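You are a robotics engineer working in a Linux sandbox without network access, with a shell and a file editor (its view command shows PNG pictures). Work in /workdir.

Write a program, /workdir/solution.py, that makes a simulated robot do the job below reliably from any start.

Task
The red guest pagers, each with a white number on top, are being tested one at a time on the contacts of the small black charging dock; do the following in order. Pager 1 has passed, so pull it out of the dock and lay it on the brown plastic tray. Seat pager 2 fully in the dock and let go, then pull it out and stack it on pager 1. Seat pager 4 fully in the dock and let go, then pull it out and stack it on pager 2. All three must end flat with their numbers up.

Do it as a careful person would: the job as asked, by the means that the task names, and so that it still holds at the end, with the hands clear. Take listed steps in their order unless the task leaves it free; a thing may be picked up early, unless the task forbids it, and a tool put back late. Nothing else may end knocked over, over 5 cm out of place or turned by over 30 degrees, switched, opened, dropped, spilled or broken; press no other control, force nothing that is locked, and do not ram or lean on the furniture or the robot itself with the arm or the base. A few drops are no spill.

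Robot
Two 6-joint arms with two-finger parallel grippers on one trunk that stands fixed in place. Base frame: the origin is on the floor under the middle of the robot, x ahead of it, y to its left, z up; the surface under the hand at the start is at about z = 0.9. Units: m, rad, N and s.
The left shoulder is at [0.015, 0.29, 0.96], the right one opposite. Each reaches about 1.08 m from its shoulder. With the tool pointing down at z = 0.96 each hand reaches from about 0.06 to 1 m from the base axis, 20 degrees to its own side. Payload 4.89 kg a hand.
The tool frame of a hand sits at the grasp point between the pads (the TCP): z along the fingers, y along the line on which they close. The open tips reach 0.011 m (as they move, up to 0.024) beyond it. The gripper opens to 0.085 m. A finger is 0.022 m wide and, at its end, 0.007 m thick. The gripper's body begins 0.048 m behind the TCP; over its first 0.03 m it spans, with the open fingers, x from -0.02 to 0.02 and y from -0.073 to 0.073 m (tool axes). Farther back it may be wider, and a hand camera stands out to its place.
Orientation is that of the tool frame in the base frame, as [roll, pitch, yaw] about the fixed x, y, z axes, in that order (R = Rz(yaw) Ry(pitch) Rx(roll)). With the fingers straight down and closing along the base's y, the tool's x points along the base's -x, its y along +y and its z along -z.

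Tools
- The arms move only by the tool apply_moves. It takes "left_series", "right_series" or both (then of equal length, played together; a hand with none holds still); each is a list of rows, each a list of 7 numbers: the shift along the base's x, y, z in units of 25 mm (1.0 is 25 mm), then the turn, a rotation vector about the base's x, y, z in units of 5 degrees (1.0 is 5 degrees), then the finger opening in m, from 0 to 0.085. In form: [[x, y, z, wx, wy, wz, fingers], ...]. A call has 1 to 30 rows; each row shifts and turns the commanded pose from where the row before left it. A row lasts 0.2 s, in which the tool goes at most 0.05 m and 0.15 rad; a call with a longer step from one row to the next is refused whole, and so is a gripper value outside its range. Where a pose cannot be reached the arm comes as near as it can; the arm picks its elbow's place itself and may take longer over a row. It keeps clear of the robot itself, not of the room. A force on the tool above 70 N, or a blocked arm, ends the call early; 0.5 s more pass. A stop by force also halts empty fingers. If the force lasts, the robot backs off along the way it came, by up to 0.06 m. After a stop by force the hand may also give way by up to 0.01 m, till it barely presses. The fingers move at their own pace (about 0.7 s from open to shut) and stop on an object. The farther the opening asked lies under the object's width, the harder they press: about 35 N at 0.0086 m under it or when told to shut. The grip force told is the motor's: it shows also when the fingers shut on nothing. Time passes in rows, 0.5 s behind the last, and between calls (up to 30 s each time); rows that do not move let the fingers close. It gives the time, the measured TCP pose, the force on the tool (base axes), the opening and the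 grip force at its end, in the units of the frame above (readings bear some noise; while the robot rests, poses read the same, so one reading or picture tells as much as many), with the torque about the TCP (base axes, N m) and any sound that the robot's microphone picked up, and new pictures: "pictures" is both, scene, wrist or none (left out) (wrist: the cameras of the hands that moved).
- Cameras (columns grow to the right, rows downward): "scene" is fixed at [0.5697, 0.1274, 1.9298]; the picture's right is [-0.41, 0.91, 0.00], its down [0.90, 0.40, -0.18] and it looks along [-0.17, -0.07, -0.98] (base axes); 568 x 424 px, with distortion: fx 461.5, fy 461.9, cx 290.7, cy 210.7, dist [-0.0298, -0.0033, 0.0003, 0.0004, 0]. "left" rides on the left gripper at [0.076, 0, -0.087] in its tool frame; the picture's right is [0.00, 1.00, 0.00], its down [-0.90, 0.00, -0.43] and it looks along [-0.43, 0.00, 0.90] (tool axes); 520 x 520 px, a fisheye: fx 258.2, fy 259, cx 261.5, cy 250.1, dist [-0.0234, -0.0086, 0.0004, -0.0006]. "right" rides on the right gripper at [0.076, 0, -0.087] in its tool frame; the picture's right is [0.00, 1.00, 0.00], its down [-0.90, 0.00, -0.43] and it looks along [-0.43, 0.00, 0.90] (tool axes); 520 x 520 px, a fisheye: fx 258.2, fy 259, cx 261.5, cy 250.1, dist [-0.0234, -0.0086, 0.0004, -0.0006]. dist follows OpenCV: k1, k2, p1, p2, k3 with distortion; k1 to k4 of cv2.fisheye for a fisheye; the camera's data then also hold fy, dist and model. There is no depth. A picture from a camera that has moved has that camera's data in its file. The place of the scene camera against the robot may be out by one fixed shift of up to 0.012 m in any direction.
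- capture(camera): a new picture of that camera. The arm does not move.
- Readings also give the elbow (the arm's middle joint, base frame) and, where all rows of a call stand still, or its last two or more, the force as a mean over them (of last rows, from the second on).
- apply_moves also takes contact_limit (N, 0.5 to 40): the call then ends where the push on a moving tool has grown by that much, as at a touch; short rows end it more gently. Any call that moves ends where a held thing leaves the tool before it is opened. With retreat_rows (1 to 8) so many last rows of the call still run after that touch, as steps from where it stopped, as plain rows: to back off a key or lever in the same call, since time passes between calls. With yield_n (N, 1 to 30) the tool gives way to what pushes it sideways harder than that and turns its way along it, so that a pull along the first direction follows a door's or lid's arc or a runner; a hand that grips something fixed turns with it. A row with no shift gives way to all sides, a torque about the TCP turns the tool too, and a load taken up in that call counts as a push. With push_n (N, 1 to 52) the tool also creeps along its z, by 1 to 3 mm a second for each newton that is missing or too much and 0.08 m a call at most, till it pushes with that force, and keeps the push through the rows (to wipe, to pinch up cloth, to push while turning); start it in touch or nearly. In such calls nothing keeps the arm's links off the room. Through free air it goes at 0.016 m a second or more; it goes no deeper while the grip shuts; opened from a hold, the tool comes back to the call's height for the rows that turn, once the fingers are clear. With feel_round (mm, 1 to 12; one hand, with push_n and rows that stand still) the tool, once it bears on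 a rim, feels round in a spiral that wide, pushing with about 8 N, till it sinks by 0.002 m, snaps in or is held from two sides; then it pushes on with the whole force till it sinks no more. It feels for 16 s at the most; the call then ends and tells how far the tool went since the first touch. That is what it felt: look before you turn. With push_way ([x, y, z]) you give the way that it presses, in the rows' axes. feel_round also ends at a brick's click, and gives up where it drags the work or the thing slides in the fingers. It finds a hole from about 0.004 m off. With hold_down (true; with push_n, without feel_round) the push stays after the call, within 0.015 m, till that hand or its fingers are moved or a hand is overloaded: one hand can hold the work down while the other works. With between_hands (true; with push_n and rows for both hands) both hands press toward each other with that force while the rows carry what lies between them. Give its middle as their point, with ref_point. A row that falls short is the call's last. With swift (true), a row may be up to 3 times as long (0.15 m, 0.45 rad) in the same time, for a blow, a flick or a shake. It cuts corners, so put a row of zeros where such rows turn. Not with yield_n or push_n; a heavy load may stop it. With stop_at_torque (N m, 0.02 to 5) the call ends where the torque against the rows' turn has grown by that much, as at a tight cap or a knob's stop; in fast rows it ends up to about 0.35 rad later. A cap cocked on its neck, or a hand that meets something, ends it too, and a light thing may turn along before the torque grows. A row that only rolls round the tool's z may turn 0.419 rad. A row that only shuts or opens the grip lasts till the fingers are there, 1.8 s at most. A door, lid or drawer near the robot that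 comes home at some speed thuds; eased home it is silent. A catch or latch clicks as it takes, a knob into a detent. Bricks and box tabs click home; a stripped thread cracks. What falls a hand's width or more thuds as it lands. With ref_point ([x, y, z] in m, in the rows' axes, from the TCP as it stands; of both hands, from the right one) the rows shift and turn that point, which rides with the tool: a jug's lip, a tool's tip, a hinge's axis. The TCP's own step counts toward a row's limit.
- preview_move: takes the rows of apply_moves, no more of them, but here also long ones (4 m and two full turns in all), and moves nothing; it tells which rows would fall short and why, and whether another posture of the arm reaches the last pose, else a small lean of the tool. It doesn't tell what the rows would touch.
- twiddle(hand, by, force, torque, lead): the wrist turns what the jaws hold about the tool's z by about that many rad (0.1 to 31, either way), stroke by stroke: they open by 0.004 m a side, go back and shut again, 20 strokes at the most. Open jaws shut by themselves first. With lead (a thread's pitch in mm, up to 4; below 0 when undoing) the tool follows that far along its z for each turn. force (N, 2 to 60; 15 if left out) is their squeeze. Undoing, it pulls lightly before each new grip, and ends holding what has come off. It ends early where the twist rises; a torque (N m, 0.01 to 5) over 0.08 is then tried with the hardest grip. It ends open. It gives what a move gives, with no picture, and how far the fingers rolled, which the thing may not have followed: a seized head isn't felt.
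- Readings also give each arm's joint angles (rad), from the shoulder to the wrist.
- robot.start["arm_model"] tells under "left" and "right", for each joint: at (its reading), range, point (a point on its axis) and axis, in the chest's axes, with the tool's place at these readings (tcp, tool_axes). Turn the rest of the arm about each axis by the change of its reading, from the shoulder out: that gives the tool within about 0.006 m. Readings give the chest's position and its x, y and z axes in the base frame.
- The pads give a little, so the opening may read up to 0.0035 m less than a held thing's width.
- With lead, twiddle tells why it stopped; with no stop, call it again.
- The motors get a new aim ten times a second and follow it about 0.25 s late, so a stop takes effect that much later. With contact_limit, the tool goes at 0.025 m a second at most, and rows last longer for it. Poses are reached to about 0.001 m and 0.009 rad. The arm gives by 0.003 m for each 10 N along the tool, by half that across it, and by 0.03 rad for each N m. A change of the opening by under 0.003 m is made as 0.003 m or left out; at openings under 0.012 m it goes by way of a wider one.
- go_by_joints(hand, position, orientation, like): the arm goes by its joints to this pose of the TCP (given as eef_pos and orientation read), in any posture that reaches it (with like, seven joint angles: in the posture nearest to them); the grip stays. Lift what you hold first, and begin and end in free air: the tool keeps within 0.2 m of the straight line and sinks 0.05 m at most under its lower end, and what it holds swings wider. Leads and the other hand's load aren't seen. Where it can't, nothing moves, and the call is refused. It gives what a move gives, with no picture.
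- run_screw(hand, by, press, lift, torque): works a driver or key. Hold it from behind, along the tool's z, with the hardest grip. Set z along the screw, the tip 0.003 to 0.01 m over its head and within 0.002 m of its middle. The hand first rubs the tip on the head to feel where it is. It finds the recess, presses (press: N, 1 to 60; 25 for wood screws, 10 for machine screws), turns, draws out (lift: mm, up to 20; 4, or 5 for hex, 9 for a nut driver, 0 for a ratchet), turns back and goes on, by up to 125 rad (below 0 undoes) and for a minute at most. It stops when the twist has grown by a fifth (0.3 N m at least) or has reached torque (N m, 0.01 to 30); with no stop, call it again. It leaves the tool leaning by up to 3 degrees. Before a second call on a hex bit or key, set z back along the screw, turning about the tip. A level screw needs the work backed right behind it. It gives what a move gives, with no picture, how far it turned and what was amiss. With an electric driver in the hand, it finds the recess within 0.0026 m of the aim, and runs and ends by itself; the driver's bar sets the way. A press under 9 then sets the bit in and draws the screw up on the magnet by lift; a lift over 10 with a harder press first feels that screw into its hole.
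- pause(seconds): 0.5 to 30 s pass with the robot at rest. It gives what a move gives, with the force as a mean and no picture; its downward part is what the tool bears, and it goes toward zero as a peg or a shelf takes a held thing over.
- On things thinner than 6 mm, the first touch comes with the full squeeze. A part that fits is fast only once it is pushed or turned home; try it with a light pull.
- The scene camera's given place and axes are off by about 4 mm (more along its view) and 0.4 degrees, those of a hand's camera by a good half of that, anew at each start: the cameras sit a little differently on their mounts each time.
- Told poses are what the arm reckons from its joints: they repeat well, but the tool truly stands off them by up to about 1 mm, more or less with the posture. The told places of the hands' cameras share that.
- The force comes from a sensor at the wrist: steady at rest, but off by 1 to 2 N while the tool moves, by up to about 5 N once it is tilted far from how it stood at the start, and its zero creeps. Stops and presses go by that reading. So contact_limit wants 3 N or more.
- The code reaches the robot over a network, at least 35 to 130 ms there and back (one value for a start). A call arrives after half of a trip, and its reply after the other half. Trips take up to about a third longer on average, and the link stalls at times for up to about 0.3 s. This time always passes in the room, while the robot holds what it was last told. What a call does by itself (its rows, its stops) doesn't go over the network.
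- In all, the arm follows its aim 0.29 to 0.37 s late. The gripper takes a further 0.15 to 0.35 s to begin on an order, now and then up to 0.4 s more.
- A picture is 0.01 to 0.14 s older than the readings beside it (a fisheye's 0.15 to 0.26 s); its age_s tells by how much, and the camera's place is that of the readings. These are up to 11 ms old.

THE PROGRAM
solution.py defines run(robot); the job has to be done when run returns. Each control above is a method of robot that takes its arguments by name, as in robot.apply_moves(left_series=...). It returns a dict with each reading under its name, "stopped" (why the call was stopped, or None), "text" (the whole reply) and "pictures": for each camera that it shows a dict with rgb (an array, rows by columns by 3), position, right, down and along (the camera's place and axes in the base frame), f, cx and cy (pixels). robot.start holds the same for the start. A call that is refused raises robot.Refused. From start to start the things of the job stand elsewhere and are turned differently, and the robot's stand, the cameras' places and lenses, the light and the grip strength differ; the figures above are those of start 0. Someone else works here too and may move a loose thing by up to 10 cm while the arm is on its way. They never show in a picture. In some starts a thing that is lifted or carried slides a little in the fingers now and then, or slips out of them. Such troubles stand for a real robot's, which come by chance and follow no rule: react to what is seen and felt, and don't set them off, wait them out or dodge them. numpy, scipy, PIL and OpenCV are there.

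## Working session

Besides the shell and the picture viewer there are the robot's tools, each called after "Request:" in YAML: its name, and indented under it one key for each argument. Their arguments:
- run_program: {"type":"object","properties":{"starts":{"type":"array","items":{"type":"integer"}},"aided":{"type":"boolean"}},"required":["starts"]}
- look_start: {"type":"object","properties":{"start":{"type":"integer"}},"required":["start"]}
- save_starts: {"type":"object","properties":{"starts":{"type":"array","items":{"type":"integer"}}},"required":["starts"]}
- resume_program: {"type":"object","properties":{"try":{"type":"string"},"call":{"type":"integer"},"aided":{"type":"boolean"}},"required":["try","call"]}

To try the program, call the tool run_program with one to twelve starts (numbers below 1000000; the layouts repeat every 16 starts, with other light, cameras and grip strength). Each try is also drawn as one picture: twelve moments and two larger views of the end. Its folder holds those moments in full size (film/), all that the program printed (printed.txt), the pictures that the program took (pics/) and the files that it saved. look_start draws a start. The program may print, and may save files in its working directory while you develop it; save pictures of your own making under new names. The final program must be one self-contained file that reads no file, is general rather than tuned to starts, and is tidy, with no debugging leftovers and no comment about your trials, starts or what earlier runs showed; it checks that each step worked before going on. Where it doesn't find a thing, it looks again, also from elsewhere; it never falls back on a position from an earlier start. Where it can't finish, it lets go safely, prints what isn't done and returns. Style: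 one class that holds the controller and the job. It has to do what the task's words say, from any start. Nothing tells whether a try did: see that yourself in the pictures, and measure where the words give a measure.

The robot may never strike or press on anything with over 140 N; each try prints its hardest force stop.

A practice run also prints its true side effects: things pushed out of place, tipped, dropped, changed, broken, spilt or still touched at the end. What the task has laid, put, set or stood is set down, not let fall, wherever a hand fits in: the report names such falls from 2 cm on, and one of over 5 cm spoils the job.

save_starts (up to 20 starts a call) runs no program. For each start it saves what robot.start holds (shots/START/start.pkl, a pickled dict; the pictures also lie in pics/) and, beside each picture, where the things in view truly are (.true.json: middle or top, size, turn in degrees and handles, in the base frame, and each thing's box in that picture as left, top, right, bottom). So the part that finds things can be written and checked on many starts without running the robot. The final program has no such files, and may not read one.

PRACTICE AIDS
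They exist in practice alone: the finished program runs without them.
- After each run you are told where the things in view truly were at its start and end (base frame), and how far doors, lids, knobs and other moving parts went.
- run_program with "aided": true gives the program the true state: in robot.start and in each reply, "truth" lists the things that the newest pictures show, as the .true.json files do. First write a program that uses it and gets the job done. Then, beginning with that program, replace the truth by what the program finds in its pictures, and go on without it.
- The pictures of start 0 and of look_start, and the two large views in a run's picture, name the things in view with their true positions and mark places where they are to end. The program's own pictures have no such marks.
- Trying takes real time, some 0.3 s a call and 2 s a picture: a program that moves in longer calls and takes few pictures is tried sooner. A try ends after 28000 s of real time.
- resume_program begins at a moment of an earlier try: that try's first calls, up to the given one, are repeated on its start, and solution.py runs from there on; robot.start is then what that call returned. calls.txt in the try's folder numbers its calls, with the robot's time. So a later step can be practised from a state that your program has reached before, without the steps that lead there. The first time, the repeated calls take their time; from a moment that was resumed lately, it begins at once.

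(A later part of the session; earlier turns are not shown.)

View /workdir/tmp/m.png

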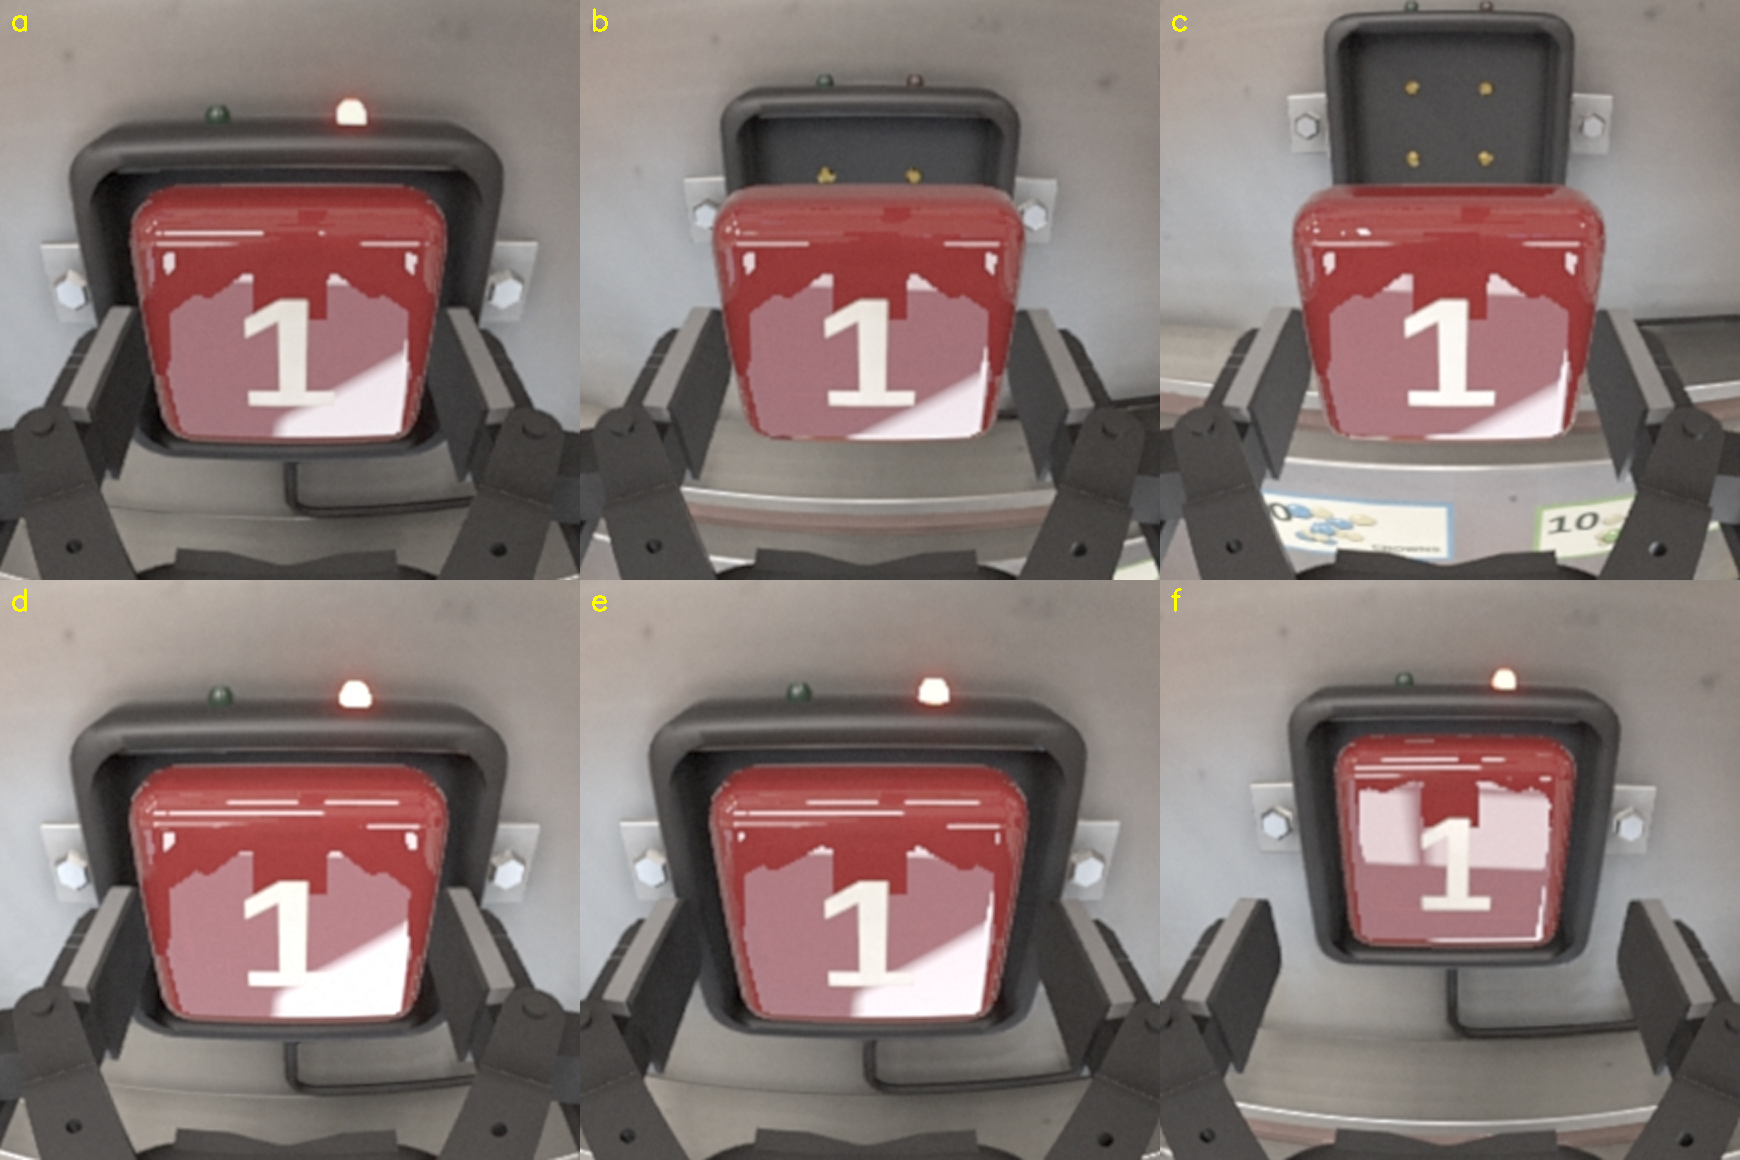

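```bash
cd /workdir; cat > solution.py <<'E'
import numpy as np, pickle
from scipy.spatial.transform import Rotation as Rot
def down(yaw, tilt=0.0):
    R=Rot.from_euler('z',yaw).as_matrix()@np.diag([-1.,1,-1])
    return R@Rot.from_euler('y',tilt).as_matrix()
def wrap(a): return (a+np.pi/4)%(np.pi/2)-np.pi/4
class B:
    def __init__(s,robot):
        s.r=robot; s.last=robot.start; s.n=0; s.data=[]
        s.cmd={h:s.pose(h) for h in ('left','right')}
        s.g={h:robot.start[h+'_opening'] for h in ('left','right')}
    def pose(s,h):
        return np.array(s.last[h+'_eef_pos']),Rot.from_euler('xyz',s.last[h+'_orientation']).as_matrix()
    def go(s,h,p,R=None,g=None,step=0.04,rest=2,**kw):
        p0,R0=s.cmd[h]
        if R is None: R=R0
        if g is not None: s.g[h]=g
        d=np.array(p)-p0; w=Rot.from_matrix(R@R0.T).as_rotvec()
        n=int(max(1,np.ceil(np.linalg.norm(d)/step),np.ceil(np.linalg.norm(w)/0.13)))
        rows=[list(d/n/0.025)+list(np.degrees(w/n)/5)+[s.g[h]]]*n+[[0]*6+[s.g[h]]]*rest
        s.cmd[h]=(np.array(p,float),R)
        while rows:
            s.last=s.r.apply_moves(**{h+'_series':rows[:30]},**kw); rows=rows[30:]
            if s.last['stopped']: break
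        if s.last['stopped'] or np.linalg.norm(s.pose(h)[0]-p)>0.004: s.cmd[h]=(s.pose(h)[0],R)
        s.rep(h,'go',p)
        return s.last
    def grip(s,h,g):
        s.g[h]=g
        s.last=s.r.apply_moves(**{h+'_series':[[0]*6+[g]]*3}); s.rep(h,'grip')
    def rep(s,h,tag,p=None):
        l=s.last
        ex=[x for x in l['text'].split('\n') if not x.startswith(('t:','left','right','chest'))]
        print(tag,None if p is None else np.round(p,4),'t',l['t'],l[h+'_eef_pos'],'F',l[h+'_ft_force'],'o',l[h+'_opening'],l[h+'_grasp_force'],ex)
    def snap(s,h,name):
        r=s.r.capture(camera=h)
        tr=[t for t in r['truth'] if t['name'] in('guest pager','pager dock','order tray')]
        s.data.append(dict(name=name,cam=h,pic=r['pictures'][h],truth=tr,pose=s.pose(h) if h!='scene' else None,opening=s.last.get(h+'_opening')))
        s.truth=tr
        return tr
    def pager(s,near):
        c=[t for t in s.truth if t['name']=='guest pager']
        t=min(c,key=lambda t:np.linalg.norm(np.array(t['centre'])-near))
        print('    pager',t['centre'],t['yaw'],t['tilt'])
        return np.array(t['centre']),wrap(np.radians(t['yaw']))
def run(robot):
    b=B(robot)
    try: job(b,robot)
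    finally: pickle.dump(b.data,open('data.pkl','wb'))
def job(b,robot):
    T=robot.start['truth']
    dock=np.array([t for t in T if t['name']=='pager dock'][0]['top'])
    tray=np.array([t for t in T if t['name']=='order tray' and 'top' in t][0]['top'])
    ps=[np.array(t['centre']) for t in T if t['name']=='guest pager' and t['centre'][2]<0.915 and np.linalg.norm(np.array(t['centre'][:2])-dock[:2]-[-0.148,0.16])>0.01]
    ps.sort(key=lambda p:p[0])
    dl=np.linalg.norm(dock[:2]-[0.06,0.42]); dr=max(np.linalg.norm(dock[:2]-[0.06,-0.42]),np.linalg.norm(tray[:2]-[0.06,-0.42])-0.03)
    h='left' if dl<dr else 'right'; o='right' if h=='left' else 'left'; sg=1 if h=='left' else -1
    print(h,dl,dr)
    b.go(o,[0.30,-0.55*sg,1.3],down(0))
    b.snap('scene','scene')
    def pick(p,name,indock):
        b.go(h,[p[0],p[1],0.985],down(0),g=0.085); b.snap(h,name+'_hover'); p,yaw=b.pager(p)
        if indock and name=='p1':
            for yy in (-1,1):
                b.go(h,[p[0],p[1],0.985],down(yy*0.8)); b.snap(h,name+'_turn')
        b.go(h,[p[0],p[1],p[2]+0.05],down(yaw)); b.snap(h,name+'_near'); p,yaw=b.pager(p)
        b.go(h,[p[0],p[1],p[2]+0.0215],down(yaw),contact_limit=4,step=0.005)
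        b.grip(h,0.06)
        b.go(h,[p[0],p[1],0.985],step=0.015); b.snap(h,name+'_lifted'); b.pager(b.pose(h)[0])
    def put(p,zb,name,yaw=0):
        z=max(0.985,zb+0.046)
        b.go(h,[*b.cmd[h][0][:2],z])
        b.go(h,[p[0],p[1],z],down(yaw),step=0.025); b.snap(h,name+'_over'); c,_=b.pager(b.pose(h)[0])
        off=b.pose(h)[0]-c
        if np.linalg.norm(off)>0.04: raise SystemError('lost')
        b.go(h,[p[0]+off[0],p[1]+off[1],zb+0.012+off[2]-0.008],contact_limit=4,step=0.003); b.pager(c)
        b.grip(h,0.085)
        b.go(h,[p[0],p[1],z+0.005],step=0.02); b.snap(h,name+'_after'); b.pager(np.array([p[0],p[1],zb+0.012]))
    def spot():
        t=[t for t in b.truth if t['name']=='order tray' and 'top' in t][0]
        p=np.array(t['top']); print('tray',p)
        d=p[:2]-[0.06,0.42*sg]; n=np.linalg.norm(d)
        if n>0.86: p[:2]-=d/n*(n-0.86)
        return p
    b.go(h,[0.52,0.0,1.15],down(0)); b.snap(h,'survey')
    b.go(h,[dock[0]-0.08,dock[1],1.03],down(0)); b.snap(h,'dockfar')
    pick(dock,'p1',True)
    b.snap('scene','scene'); S=spot()
    put(S,0.903,'p1tray')
    for k,p in enumerate(ps):
        n='p2' if k==0 else 'p4'
        pick(p,n,False)
        put(dock,0.909,n+'dock')
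        if k==0:
            robot.pause(seconds=20); b.snap(h,'waited')
        pick(dock,n+'out',True)
        put(S,0.903+0.024*(k+1),n+'tray')
    b.go(h,[S[0]-0.02,S[1]-0.03,1.05],down(0)); b.snap(h,'final')
    b.go(h,[0.40,0.35*sg,1.25],down(0)); b.snap('scene','end')
E
```

```text
(no output)
```

Request:
run_program:
  starts: [0,1,2,3,6,9]
  aided: true

```text
start 0: the program crashed; ended at 53 s after 37 calls; force stops 0; side effects: none; picture: runs/004_start0/film.png
truly, at the start (base frame, m): guest pager middle [0.768, -0.04, 0.921], turned 90.0 degrees; order tray top [0.408, 0.272, 0.903], turned -101.0 degrees; guest pager middle [0.415, -0.052, 0.912], turned -128.0 degrees; pager dock top [0.768, -0.04, 0.91], turned -90.0 degrees; guest pager middle [0.597, -0.151, 0.912], turned 99.0 degrees; reader one key middle [0.58, -0.303, 0.936], slid to -0.0 (shut 0.0, open 0.004); reader four key middle [0.554, -0.303, 0.936], slid to -0.0 (shut 0.0, open 0.004); reader two key middle [0.58, -0.33, 0.936], slid to -0.0 (shut 0.0, open 0.004); reader five key middle [0.554, -0.33, 0.936], slid to -0.0 (shut 0.0, open 0.004); reader seven key middle [0.528, -0.303, 0.936], slid to -0.0 (shut 0.0, open 0.004); reader three key middle [0.58, -0.357, 0.936], slid to -0.0 (shut 0.0, open 0.004); reader eight key middle [0.528, -0.33, 0.936], slid to -0.0 (shut 0.0, open 0.004); reader six key middle [0.554, -0.357, 0.936], slid to -0.0 (shut 0.0, open 0.004); reader nine key middle [0.528, -0.357, 0.936], slid to -0.0 (shut 0.0, open 0.004); reader clear key middle [0.502, -0.303, 0.936], slid to -0.0 (shut 0.0, open 0.004); reader zero key middle [0.502, -0.33, 0.936], slid to -0.0 (shut 0.0, open 0.004)
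truly, at the end (base frame, m): guest pager middle [0.408, 0.271, 0.916], turned 90.0 degrees; order tray top [0.408, 0.272, 0.903], turned -101.0 degrees; guest pager middle [0.464, -0.048, 0.912], turned -123.0 degrees; pager dock top [0.768, -0.04, 0.91], turned -90.0 degrees; guest pager middle [0.597, -0.151, 0.912], turned 99.0 degrees; guest pager middle [0.62, 0.12, 0.912], turned 90.0 degrees; teaspoon middle [0.398, -0.22, 0.907], turned 90.0 degrees; reader seven key middle [0.528, -0.303, 0.936], slid to -0.0 (shut 0.0, open 0.004); reader clear key middle [0.502, -0.303, 0.936], slid to -0.0 (shut 0.0, open 0.004); reader four key middle [0.554, -0.303, 0.936], slid to -0.0 (shut 0.0, open 0.004); reader one key middle [0.58, -0.303, 0.936], slid to -0.0 (shut 0.0, open 0.004); reader eight key middle [0.528, -0.33, 0.936], slid to -0.0 (shut 0.0, open 0.004); reader zero key middle [0.502, -0.33, 0.936], slid to -0.0 (shut 0.0, open 0.004); reader five key middle [0.554, -0.33, 0.936], slid to -0.0 (shut 0.0, open 0.004); reader two key middle [0.58, -0.33, 0.936], slid to -0.0 (shut 0.0, open 0.004); card reader middle [0.581, -0.33, 0.916], turned -90.0 degrees
truly, parts that move: reader one key slides from 0 (shut) to 4 (open) mm: -0 at the start, -0 to -0 on the way, -0 at the end; reader four key slides from 0 (shut) to 4 (open) mm: -0 at the start, -0 to -0 on the way, -0 at the end; reader two key slides from 0 (shut) to 4 (open) mm: -0 at the start, -0 to -0 on the way, -0 at the end; reader five key slides from 0 (shut) to 4 (open) mm: -0 at the start, -0 to -0 on the way, -0 at the end; reader seven key slides from 0 (shut) to 4 (open) mm: -0 at the start, -0 to -0 on the way, -0 at the end; reader three key slides from 0 (shut) to 4 (open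) mm: -0 at the start, -0 to -0 on the way, -0 at the end; reader eight key slides from 0 (shut) to 4 (open) mm: -0 at the start, -0 to -0 on the way, -0 at the end; reader six key slides from 0 (shut) to 4 (open) mm: -0 at the start, -0 to -0 on the way, -0 at the end
.0 []
grip None t 23.3 [0.7682, -0.0408, 0.9425] F [0.6, -0.8, 0.6] o 0.0722 35.0 []
go [ 0.768 -0.04   0.985] t 25.0 [0.7678, -0.0407, 0.985] F [0.4, -0.2, -1.8] o 0.0722 34.6 []
    pager [0.768, -0.041, 0.964] 90.0 0
tray [0.408 0.272 0.903]
go [ 0.768 -0.04   0.985] t 26.4 [0.7678, -0.0406, 0.985] F [0.2, -0.4, -1.7] o 0.0722 34.7 []
go [0.408 0.272 0.985] t 31.4 [0.4084, 0.2711, 0.9843] F [0.5, -0.1, -1.4] o 0.0722 34.6 []
    pager [0.408, 0.271, 0.963] 90.0 0
go [0.4084 0.2721 0.9283] t 35.7 [0.408, 0.2714, 0.937] F [0.3, -0.9, 0.1] o 0.0722 35.0 ["stopped in row 18 (right hand): the force on the tool changed by as much as was asked; the commanded pose now lies on the row's line, as far along as the tool got"]
    pager [0.408, 0.271, 0.963] 90.0 0
grip None t 37.4 [0.408, 0.2714, 0.937] F [0.1, -0.3, -0.1] o 0.085 0.0 []
go [0.408 0.272 0.99 ] t 39.0 [0.4079, 0.272, 0.9901] F [0.5, -0.1, -0.9] o 0.085 0.1 []
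    pager [0.408, 0.271, 0.916] 90.0 0
go [ 0.415 -0.052  0.985] t 42.0 [0.4152, -0.0524, 0.9851] F [-0.4, 0.0, -1.2] o 0.085 0.0 []
    pager [0.415, -0.052, 0.912] -128.0 0
go [ 0.415 -0.052  0.962] t 44.3 [0.4154, -0.0519, 0.9621] F [-0.1, -0.2, -0.5] o 0.085 0.0 []
    pager [0.415, -0.052, 0.912] -128.0 0
go [ 0.415  -0.052   0.9335] t 46.7 [0.4155, -0.0517, 0.9336] F [0.0, -0.2, -0.1] o 0.085 0.0 []
grip None t 48.3 [0.4155, -0.0517, 0.9338] F [-0.4, -0.1, 0.7] o 0.0722 34.8 []
go [ 0.415 -0.052  0.985] t 50.2 [0.4152, -0.0519, 0.9844] F [-0.2, 0.1, -1.5] o 0.0722 34.7 []
    pager [0.415, -0.052, 0.963] -128.0 0
go [ 0.415 -0.052  0.985] t 51.6 [0.4152, -0.0519, 0.9843] F [-0.1, -0.2, -2.0] o 0.0722 34.7 []
go [ 0.768 -0.04   0.985] t 53.0 [0.5274, -0.0477, 0.9842] F [-0.2, 0.2, -1.0] o 0.0601 0.0 ['stopped in row 5 (right hand): the held thing left the tool; the commanded pose is now the measured one']
    pager [0.464, -0.048, 0.912] -123.0 0
Traceback (most recent call last):
  File "solution.py", line 48, in run
    try: job(b,robot)
         ~~~^^^^^^^^^
  File "solution.py", line 93, in job
    put(dock,0.909,n+'dock')
    ~~~^^^^^^^^^^^^^^^^^^^^^
  File "solution.py", line 75, in put
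    if np.linalg.norm(off)>0.04: raise SystemError('lost')
                                 ^^^^^^^^^^^^^^^^^^^^^^^^^
SystemError: lost

start 1: the program crashed; ended at 0 s after 1 calls; force stops 0; side effects: none; picture: runs/004_start1/film.png
truly, at the start (base frame, m): guest pager middle [0.768, -0.04, 0.921], turned 90.0 degrees; order tray top [0.419, 0.248, 0.903], turned 60.0 degrees; guest pager middle [0.511, -0.091, 0.912], turned -63.0 degrees; pager dock top [0.768, -0.04, 0.91], turned -90.0 degrees; guest pager middle [0.603, -0.203, 0.912], turned 121.0 degrees; checker switch middle [0.761, 0.24, 1.025], turned to -26.0 degrees (shut -26.0, open 26.0); guest pager middle [0.62, 0.12, 0.912], turned 90.0 degrees; reader seven key middle [0.528, -0.303, 0.936], slid to -0.0 (shut 0.0, open 0.004); reader clear key middle [0.502, -0.303, 0.936], slid to -0.0 (shut 0.0, open 0.004); reader four key middle [0.554, -0.303, 0.936], slid to -0.0 (shut 0.0, open 0.004); reader one key middle [0.58, -0.303, 0.936], slid to -0.0 (shut 0.0, open 0.004); reader eight key middle [0.528, -0.33, 0.936], slid to -0.0 (shut 0.0, open 0.004); reader zero key middle [0.502, -0.33, 0.936], slid to -0.0 (shut 0.0, open 0.004); order tray middle [0.419, 0.248, 0.907], turned 60.0 degrees; reader five key middle [0.554, -0.33, 0.936], slid to -0.0 (shut 0.0, open 0.004); reader two key middle [0.58, -0.33, 0.936], slid to -0.0 (shut 0.0, open 0.004)
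truly, at the end (base frame, m): guest pager middle [0.768, -0.04, 0.921], turned 90.0 degrees; order tray top [0.419, 0.248, 0.903], turned 60.0 degrees; guest pager middle [0.511, -0.091, 0.912], turned -63.0 degrees; pager dock top [0.768, -0.04, 0.91], turned -90.0 degrees; guest pager middle [0.603, -0.203, 0.912], turned 121.0 degrees; checker switch middle [0.761, 0.24, 1.025], turned to -26.0 degrees (shut -26.0, open 26.0); guest pager middle [0.62, 0.12, 0.912], turned 90.0 degrees; reader seven key middle [0.528, -0.303, 0.936], slid to -0.0 (shut 0.0, open 0.004); reader clear key middle [0.502, -0.303, 0.936], slid to -0.0 (shut 0.0, open 0.004); reader four key middle [0.554, -0.303, 0.936], slid to -0.0 (shut 0.0, open 0.004); reader one key middle [0.58, -0.303, 0.936], slid to -0.0 (shut 0.0, open 0.004); reader eight key middle [0.528, -0.33, 0.936], slid to -0.0 (shut 0.0, open 0.004); reader zero key middle [0.502, -0.33, 0.936], slid to -0.0 (shut 0.0, open 0.004); order tray middle [0.419, 0.248, 0.907], turned 60.0 degrees; reader five key middle [0.554, -0.33, 0.936], slid to -0.0 (shut 0.0, open 0.004); reader two key middle [0.58, -0.33, 0.936], slid to -0.0 (shut 0.0, open 0.004)
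truly, parts that move: checker switch turns from -26 (shut) to 26 (open) degrees: -26 at the start, -26 to -26 on the way, -26 at the end; reader seven key slides from 0 (shut) to 4 (open) mm: -0 at the start, -0 to -0 on the way, -0 at the end; reader clear key slides from 0 (shut) to 4 (open) mm: -0 at the start, -0 to -0 on the way, -0 at the end; reader four key slides from 0 (shut) to 4 (open) mm: -0 at the start, -0 to -0 on the way, -0 at the end; reader one key slides from 0 (shut) to 4 (open) mm: -0 at the start, -0 to -0 on the way, -0 at the end; reader eight key slides from 0 (shut) to 4 (open) mm: -0 at the start, -0 to -0 on the way, -0 at the end; reader zero key slides from 0 (shut) to 4 (open) mm: -0 at the start, -0 to -0 on the way, -0 at the end; reader five key slides from 0 (shut) to 4 (open) mm: -0 at the start, -0 to -0 on the way, -0 at the end
right 0.8443127382670476 0.8035322022171855
Traceback (most recent call last):
  File "solution.py", line 48, in run
    try: job(b,robot)
         ~~~^^^^^^^^^
  File "solution.py", line 59, in job
    b.go(o,[0.30,-0.55*sg,1.3],down(0))
    ~~~~^^^^^^^^^^^^^^^^^^^^^^^^^^^^^^^
  File "solution.py", line 23, in go
    s.last=s.r.apply_moves(**{h+'_series':rows[:30]},**kw); rows=rows[30:]
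           ~~~~~~~~~~~~~~~^^^^^^^^^^^^^^^^^^^^^^^^^^^^^^^^
Refused: 0.0851 is not a number from 0 to 0.085

start 2: the program crashed; ended at 0 s after 1 calls; force stops 0; side effects: none; picture: runs/004_start2/film.png
truly, at the start (base frame, m): guest pager middle [0.818, -0.09, 0.921], turned 90.0 degrees; order tray top [0.541, 0.24, 0.903], turned 174.0 degrees; guest pager middle [0.519, -0.105, 0.912], turned 126.0 degrees; pager dock top [0.818, -0.09, 0.91], turned -90.0 degrees; guest pager middle [0.615, -0.27, 0.912], turned -80.0 degrees; order tray middle [0.541, 0.24, 0.907], turned 174.0 degrees; guest pager middle [0.67, 0.07, 0.912], turned 90.0 degrees; checker switch middle [0.811, 0.19, 1.025], turned to -26.0 degrees (shut -26.0, open 26.0); reader clear key middle [0.552, -0.353, 0.936], slid to -0.0 (shut 0.0, open 0.004); reader seven key middle [0.578, -0.353, 0.936], slid to -0.0 (shut 0.0, open 0.004); reader zero key middle [0.552, -0.38, 0.936], slid to -0.0 (shut 0.0, open 0.004); reader eight key middle [0.578, -0.38, 0.936], slid to -0.0 (shut 0.0, open 0.004); reader four key middle [0.604, -0.353, 0.936], slid to -0.0 (shut 0.0, open 0.004); teaspoon middle [0.448, -0.27, 0.907], turned 90.0 degrees; reader ok key middle [0.552, -0.407, 0.936], slid to -0.0 (shut 0.0, open 0.004); reader five key middle [0.604, -0.38, 0.936], slid to -0.0 (shut 0.0, open 0.004)
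truly, at the end (base frame, m): guest pager middle [0.818, -0.09, 0.921], turned 90.0 degrees; order tray top [0.541, 0.24, 0.903], turned 174.0 degrees; guest pager middle [0.519, -0.105, 0.912], turned 126.0 degrees; pager dock top [0.818, -0.09, 0.91], turned -90.0 degrees; guest pager middle [0.615, -0.27, 0.912], turned -80.0 degrees; order tray middle [0.541, 0.24, 0.907], turned 174.0 degrees; guest pager middle [0.67, 0.07, 0.912], turned 90.0 degrees; checker switch middle [0.811, 0.19, 1.025], turned to -26.0 degrees (shut -26.0, open 26.0); reader clear key middle [0.552, -0.353, 0.936], slid to -0.0 (shut 0.0, open 0.004); reader seven key middle [0.578, -0.353, 0.936], slid to -0.0 (shut 0.0, open 0.004); reader zero key middle [0.552, -0.38, 0.936], slid to -0.0 (shut 0.0, open 0.004); reader eight key middle [0.578, -0.38, 0.936], slid to -0.0 (shut 0.0, open 0.004); reader four key middle [0.604, -0.353, 0.936], slid to -0.0 (shut 0.0, open 0.004); teaspoon middle [0.448, -0.27, 0.907], turned 90.0 degrees; reader ok key middle [0.552, -0.407, 0.936], slid to -0.0 (shut 0.0, open 0.004); reader five key middle [0.604, -0.38, 0.936], slid to -0.0 (shut 0.0, open 0.004)
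truly, parts that move: checker switch turns from -26 (shut) to 26 (open) degrees: -26 at the start, -26 to -26 on the way, -26 at the end; reader clear key slides from 0 (shut) to 4 (open) mm: -0 at the start, -0 to -0 on the way, -0 at the end; reader seven key slides from 0 (shut) to 4 (open) mm: -0 at the start, -0 to -0 on the way, -0 at the end; reader zero key slides from 0 (shut) to 4 (open) mm: -0 at the start, -0 to -0 on the way, -0 at the end; reader eight key slides from 0 (shut) to 4 (open) mm: -0 at the start, -0 to -0 on the way, -0 at the end; reader four key slides from 0 (shut) to 4 (open) mm: -0 at the start, -0 to -0 on the way, -0 at the end; reader ok key slides from 0 (shut) to 4 (open) mm: -0 at the start, -0 to -0 on the way, -0 at the end; reader five key slides from 0 (shut) to 4 (open) mm: -0 at the start, -0 to -0 on the way, -0 at the end
right 0.9135994746058034 0.8267188155594379
Traceback (most recent call last):
  File "solution.py", line 48, in run
    try: job(b,robot)
         ~~~^^^^^^^^^
  File "solution.py", line 59, in job
    b.go(o,[0.30,-0.55*sg,1.3],down(0))
    ~~~~^^^^^^^^^^^^^^^^^^^^^^^^^^^^^^^
  File "solution.py", line 23, in go
    s.last=s.r.apply_moves(**{h+'_series':rows[:30]},**kw); rows=rows[30:]
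           ~~~~~~~~~~~~~~~^^^^^^^^^^^^^^^^^^^^^^^^^^^^^^^^
Refused: 0.0851 is not a number from 0 to 0.085

start 3: the program crashed; ended at 0 s after 1 calls; force stops 0; side effects: none; picture: runs/004_start3/film.png
truly, at the start (base frame, m): guest pager middle [0.718, 0.01, 0.921], turned 90.0 degrees; order tray top [0.474, 0.374, 0.903], turned -1.0 degrees; guest pager middle [0.332, 0.068, 0.912], turned 161.0 degrees; pager dock top [0.718, 0.01, 0.91], turned -90.0 degrees; guest pager middle [0.463, -0.032, 0.912], turned -127.0 degrees; reader one key middle [0.53, -0.253, 0.936], slid to -0.0 (shut 0.0, open 0.004); reader four key middle [0.504, -0.253, 0.936], slid to -0.0 (shut 0.0, open 0.004); reader seven key middle [0.478, -0.253, 0.936], slid to -0.0 (shut 0.0, open 0.004); reader two key middle [0.53, -0.28, 0.936], slid to -0.0 (shut 0.0, open 0.004); reader five key middle [0.504, -0.28, 0.936], slid to -0.0 (shut 0.0, open 0.004); reader clear key middle [0.452, -0.253, 0.936], slid to -0.0 (shut 0.0, open 0.004); reader eight key middle [0.478, -0.28, 0.936], slid to -0.0 (shut 0.0, open 0.004); reader zero key middle [0.452, -0.28, 0.936], slid to -0.0 (shut 0.0, open 0.004); reader three key middle [0.53, -0.307, 0.936], slid to -0.0 (shut 0.0, open 0.004); reader six key middle [0.504, -0.307, 0.936], slid to -0.0 (shut 0.0, open 0.004); card reader middle [0.53, -0.28, 0.916], turned -90.0 degrees
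truly, at the end (base frame, m): guest pager middle [0.718, 0.01, 0.921], turned 90.0 degrees; order tray top [0.474, 0.374, 0.903], turned -1.0 degrees; guest pager middle [0.332, 0.068, 0.912], turned 161.0 degrees; pager dock top [0.718, 0.01, 0.91], turned -90.0 degrees; guest pager middle [0.463, -0.032, 0.912], turned -127.0 degrees; reader one key middle [0.53, -0.253, 0.936], slid to -0.0 (shut 0.0, open 0.004); reader four key middle [0.504, -0.253, 0.936], slid to -0.0 (shut 0.0, open 0.004); reader seven key middle [0.478, -0.253, 0.936], slid to -0.0 (shut 0.0, open 0.004); reader two key middle [0.53, -0.28, 0.936], slid to -0.0 (shut 0.0, open 0.004); reader five key middle [0.504, -0.28, 0.936], slid to -0.0 (shut 0.0, open 0.004); reader clear key middle [0.452, -0.253, 0.936], slid to -0.0 (shut 0.0, open 0.004); reader eight key middle [0.478, -0.28, 0.936], slid to -0.0 (shut 0.0, open 0.004); reader zero key middle [0.452, -0.28, 0.936], slid to -0.0 (shut 0.0, open 0.004); reader three key middle [0.53, -0.307, 0.936], slid to -0.0 (shut 0.0, open 0.004); reader six key middle [0.504, -0.307, 0.936], slid to -0.0 (shut 0.0, open 0.004); card reader middle [0.53, -0.28, 0.916], turned -90.0 degrees
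truly, parts that move: reader one key slides from 0 (shut) to 4 (open) mm: -0 at the start, -0 to -0 on the way, -0 at the end; reader four key slides from 0 (shut) to 4 (open) mm: -0 at the start, -0 to -0 on the way, -0 at the end; reader seven key slides from 0 (shut) to 4 (open) mm: -0 at the start, -0 to -0 on the way, -0 at the end; reader two key slides from 0 (shut) to 4 (open) mm: -0 at the start, -0 to -0 on the way, -0 at the end; reader five key slides from 0 (shut) to 4 (open) mm: -0 at the start, -0 to -0 on the way, -0 at the end; reader clear key slides from 0 (shut) to 4 (open) mm: -0 at the start, -0 to -0 on the way, -0 at the end; reader eight key slides from 0 (shut) to 4 (open) mm: -0 at the start, -0 to -0 on the way, -0 at the end; reader zero key slides from 0 (shut) to 4 (open) mm: -0 at the start, -0 to -0 on the way, -0 at the end
left 0.7752831740725449 0.8654507244957703
Traceback (most recent call last):
  File "solution.py", line 48, in run
    try: job(b,robot)
         ~~~^^^^^^^^^
  File "solution.py", line 59, in job
    b.go(o,[0.30,-0.55*sg,1.3],down(0))
    ~~~~^^^^^^^^^^^^^^^^^^^^^^^^^^^^^^^
  File "solution.py", line 23, in go
    s.last=s.r.apply_moves(**{h+'_series':rows[:30]},**kw); rows=rows[30:]
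           ~~~~~~~~~~~~~~~^^^^^^^^^^^^^^^^^^^^^^^^^^^^^^^^
Refused: 0.0851 is not a number from 0 to 0.085

start 6: the program crashed; ended at 0 s after 1 calls; force stops 0; side effects: none; picture: runs/004_start6/film.png
truly, at the start (base frame, m): guest pager middle [0.818, 0.01, 0.921], turned 90.0 degrees; order tray top [0.443, 0.292, 0.903], turned 103.0 degrees; guest pager middle [0.61, -0.036, 0.912], turned 17.0 degrees; pager dock top [0.818, 0.01, 0.91], turned -90.0 degrees; guest pager middle [0.654, -0.169, 0.912], turned -26.0 degrees; reader clear key middle [0.552, -0.253, 0.936], slid to -0.0 (shut 0.0, open 0.004); reader seven key middle [0.578, -0.253, 0.936], slid to -0.0 (shut 0.0, open 0.004); reader zero key middle [0.552, -0.28, 0.936], slid to -0.0 (shut 0.0, open 0.004); reader eight key middle [0.578, -0.28, 0.936], slid to -0.0 (shut 0.0, open 0.004); reader four key middle [0.604, -0.253, 0.936], slid to -0.0 (shut 0.0, open 0.004); reader ok key middle [0.552, -0.307, 0.936], slid to -0.0 (shut 0.0, open 0.004); reader five key middle [0.604, -0.28, 0.936], slid to -0.0 (shut 0.0, open 0.004); reader nine key middle [0.578, -0.307, 0.936], slid to -0.0 (shut 0.0, open 0.004); reader one key middle [0.63, -0.253, 0.936], slid to -0.0 (shut 0.0, open 0.004); reader six key middle [0.604, -0.307, 0.936], slid to -0.0 (shut 0.0, open 0.004); reader two key middle [0.63, -0.28, 0.936], slid to -0.0 (shut 0.0, open 0.004)
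truly, at the end (base frame, m): guest pager middle [0.818, 0.01, 0.921], turned 90.0 degrees; order tray top [0.443, 0.292, 0.903], turned 103.0 degrees; guest pager middle [0.61, -0.036, 0.912], turned 17.0 degrees; pager dock top [0.818, 0.01, 0.91], turned -90.0 degrees; guest pager middle [0.654, -0.169, 0.912], turned -26.0 degrees; reader clear key middle [0.552, -0.253, 0.936], slid to -0.0 (shut 0.0, open 0.004); reader seven key middle [0.578, -0.253, 0.936], slid to -0.0 (shut 0.0, open 0.004); reader zero key middle [0.552, -0.28, 0.936], slid to -0.0 (shut 0.0, open 0.004); reader eight key middle [0.578, -0.28, 0.936], slid to -0.0 (shut 0.0, open 0.004); reader four key middle [0.604, -0.253, 0.936], slid to -0.0 (shut 0.0, open 0.004); reader ok key middle [0.552, -0.307, 0.936], slid to -0.0 (shut 0.0, open 0.004); reader five key middle [0.604, -0.28, 0.936], slid to -0.0 (shut 0.0, open 0.004); reader nine key middle [0.578, -0.307, 0.936], slid to -0.0 (shut 0.0, open 0.004); reader one key middle [0.63, -0.253, 0.936], slid to -0.0 (shut 0.0, open 0.004); reader six key middle [0.604, -0.307, 0.936], slid to -0.0 (shut 0.0, open 0.004); reader two key middle [0.63, -0.28, 0.936], slid to -0.0 (shut 0.0, open 0.004)
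truly, parts that move: reader clear key slides from 0 (shut) to 4 (open) mm: -0 at the start, -0 to -0 on the way, -0 at the end; reader seven key slides from 0 (shut) to 4 (open) mm: -0 at the start, -0 to -0 on the way, -0 at the end; reader zero key slides from 0 (shut) to 4 (open) mm: -0 at the start, -0 to -0 on the way, -0 at the end; reader eight key slides from 0 (shut) to 4 (open) mm: -0 at the start, -0 to -0 on the way, -0 at the end; reader four key slides from 0 (shut) to 4 (open) mm: -0 at the start, -0 to -0 on the way, -0 at the end; reader ok key slides from 0 (shut) to 4 (open) mm: -0 at the start, -0 to -0 on the way, -0 at the end; reader five key slides from 0 (shut) to 4 (open) mm: -0 at the start, -0 to -0 on the way, -0 at the end; reader nine key slides from 0 (shut) to 4 (open) mm: -0 at the start, -0 to -0 on the way, -0 at the end
left 0.8617795541784453 0.8714723174031405
Traceback (most recent call last):
  File "solution.py", line 48, in run
    try: job(b,robot)
         ~~~^^^^^^^^^
  File "solution.py", line 59, in job
    b.go(o,[0.30,-0.55*sg,1.3],down(0))
    ~~~~^^^^^^^^^^^^^^^^^^^^^^^^^^^^^^^
  File "solution.py", line 23, in go
    s.last=s.r.apply_moves(**{h+'_series':rows[:30]},**kw); rows=rows[30:]
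           ~~~~~~~~~~~~~~~^^^^^^^^^^^^^^^^^^^^^^^^^^^^^^^^
Refused: 0.0852 is not a number from 0 to 0.085

start 9: the program crashed; ended at 0 s after 1 calls; force stops 0; side effects: none; picture: runs/004_start9/film.png
truly, at the start (base frame, m): guest pager middle [0.818, -0.04, 0.921], turned 90.0 degrees; order tray top [0.538, 0.331, 0.903], turned -7.0 degrees; guest pager middle [0.465, -0.075, 0.912], turned 1.0 degrees; pager dock top [0.818, -0.04, 0.91], turned -90.0 degrees; guest pager middle [0.609, -0.183, 0.912], turned 22.0 degrees; reader seven key middle [0.578, -0.303, 0.936], slid to -0.0 (shut 0.0, open 0.004); reader four key middle [0.604, -0.303, 0.936], slid to -0.0 (shut 0.0, open 0.004); reader clear key middle [0.552, -0.303, 0.936], slid to -0.0 (shut 0.0, open 0.004); reader one key middle [0.63, -0.303, 0.936], slid to -0.0 (shut 0.0, open 0.004); reader eight key middle [0.578, -0.33, 0.936], slid to -0.0 (shut 0.0, open 0.004); reader five key middle [0.604, -0.33, 0.936], slid to -0.0 (shut 0.0, open 0.004); reader zero key middle [0.552, -0.33, 0.936], slid to -0.0 (shut 0.0, open 0.004); reader two key middle [0.63, -0.33, 0.936], slid to -0.0 (shut 0.0, open 0.004); reader nine key middle [0.578, -0.357, 0.936], slid to -0.0 (shut 0.0, open 0.004); reader six key middle [0.604, -0.357, 0.936], slid to -0.0 (shut 0.0, open 0.004); reader ok key middle [0.552, -0.357, 0.936], slid to -0.0 (shut 0.0, open 0.004)
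truly, at the end (base frame, m): guest pager middle [0.818, -0.04, 0.921], turned 90.0 degrees; order tray top [0.538, 0.331, 0.903], turned -7.0 degrees; guest pager middle [0.465, -0.075, 0.912], turned 1.0 degrees; pager dock top [0.818, -0.04, 0.91], turned -90.0 degrees; guest pager middle [0.609, -0.183, 0.912], turned 22.0 degrees; reader seven key middle [0.578, -0.303, 0.936], slid to -0.0 (shut 0.0, open 0.004); reader four key middle [0.604, -0.303, 0.936], slid to -0.0 (shut 0.0, open 0.004); reader clear key middle [0.552, -0.303, 0.936], slid to -0.0 (shut 0.0, open 0.004); reader one key middle [0.63, -0.303, 0.936], slid to -0.0 (shut 0.0, open 0.004); reader eight key middle [0.578, -0.33, 0.936], slid to -0.0 (shut 0.0, open 0.004); reader five key middle [0.604, -0.33, 0.936], slid to -0.0 (shut 0.0, open 0.004); reader zero key middle [0.552, -0.33, 0.936], slid to -0.0 (shut 0.0, open 0.004); reader two key middle [0.63, -0.33, 0.936], slid to -0.0 (shut 0.0, open 0.004); reader nine key middle [0.578, -0.357, 0.936], slid to -0.0 (shut 0.0, open 0.004); reader six key middle [0.604, -0.357, 0.936], slid to -0.0 (shut 0.0, open 0.004); reader ok key middle [0.552, -0.357, 0.936], slid to -0.0 (shut 0.0, open 0.004)
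truly, parts that move: reader seven key slides from 0 (shut) to 4 (open) mm: -0 at the start, -0 to -0 on the way, -0 at the end; reader four key slides from 0 (shut) to 4 (open) mm: -0 at the start, -0 to -0 on the way, -0 at the end; reader clear key slides from 0 (shut) to 4 (open) mm: -0 at the start, -0 to -0 on the way, -0 at the end; reader one key slides from 0 (shut) to 4 (open) mm: -0 at the start, -0 to -0 on the way, -0 at the end; reader eight key slides from 0 (shut) to 4 (open) mm: -0 at the start, -0 to -0 on the way, -0 at the end; reader five key slides from 0 (shut) to 4 (open) mm: -0 at the start, -0 to -0 on the way, -0 at the end; reader zero key slides from 0 (shut) to 4 (open) mm: -0 at the start, -0 to -0 on the way, -0 at the end; reader two key slides from 0 (shut) to 4 (open) mm: -0 at the start, -0 to -0 on the way, -0 at the end
right 0.8866588972090677 0.8602162658590327
Traceback (most recent call last):
  File "solution.py", line 48, in run
    try: job(b,robot)
         ~~~^^^^^^^^^
  File "solution.py", line 59, in job
    b.go(o,[0.30,-0.55*sg,1.3],down(0))
    ~~~~^^^^^^^^^^^^^^^^^^^^^^^^^^^^^^^
  File "solution.py", line 23, in go
    s.last=s.r.apply_moves(**{h+'_series':rows[:30]},**kw); rows=rows[30:]
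           ~~~~~~~~~~~~~~~^^^^^^^^^^^^^^^^^^^^^^^^^^^^^^^^
Refused: 0.0851 is not a number from 0 to 0.085
```

```bash
cd /workdir
python3 - <<'E'
s=open('solution.py').read()
s=s.replace("s.g={h:robot.start[h+'_opening'] for h in ('left','right')}","s.g={h:0.085 for h in ('left','right')}")
s=s.replace("""    def put(p,zb,name,yaw=0):
""","""    def put(p,zb,name,yaw=0):
        for i in range(4):
            try: return put1(p,zb,name,yaw)
            except SystemError as e:
                pick(e.args[0],name+'_re',False)
    def put1(p,zb,name,yaw=0):
""")
s=s.replace("if np.linalg.norm(off)>0.04: raise SystemError('lost')","if np.linalg.norm(off)>0.04: raise SystemError(c)")
s=s.replace("b.go(h,[p[0],p[1],0.985],down(0),g=0.085); b.snap","b.go(h,[*b.cmd[h][0][:2],max(0.985,b.cmd[h][0][2])],g=0.085,rest=0); b.go(h,[p[0],p[1],0.985],down(0),g=0.085); b.snap")
s=s.replace("    finally: pickle.dump(b.data,open('data.pkl','wb'))","    finally: pickle.dump(b.data,open('data.pkl','wb')); LOG.close()")
s=s.replace("class B:","LOG=open('log.txt','w')\nimport builtins\ndef print(*a): builtins.print(*a,file=LOG)\nclass B:")
open('solution.py','w').write(s)
E
cp solution.py tmp/collect.py
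```

```text
(no output)
```

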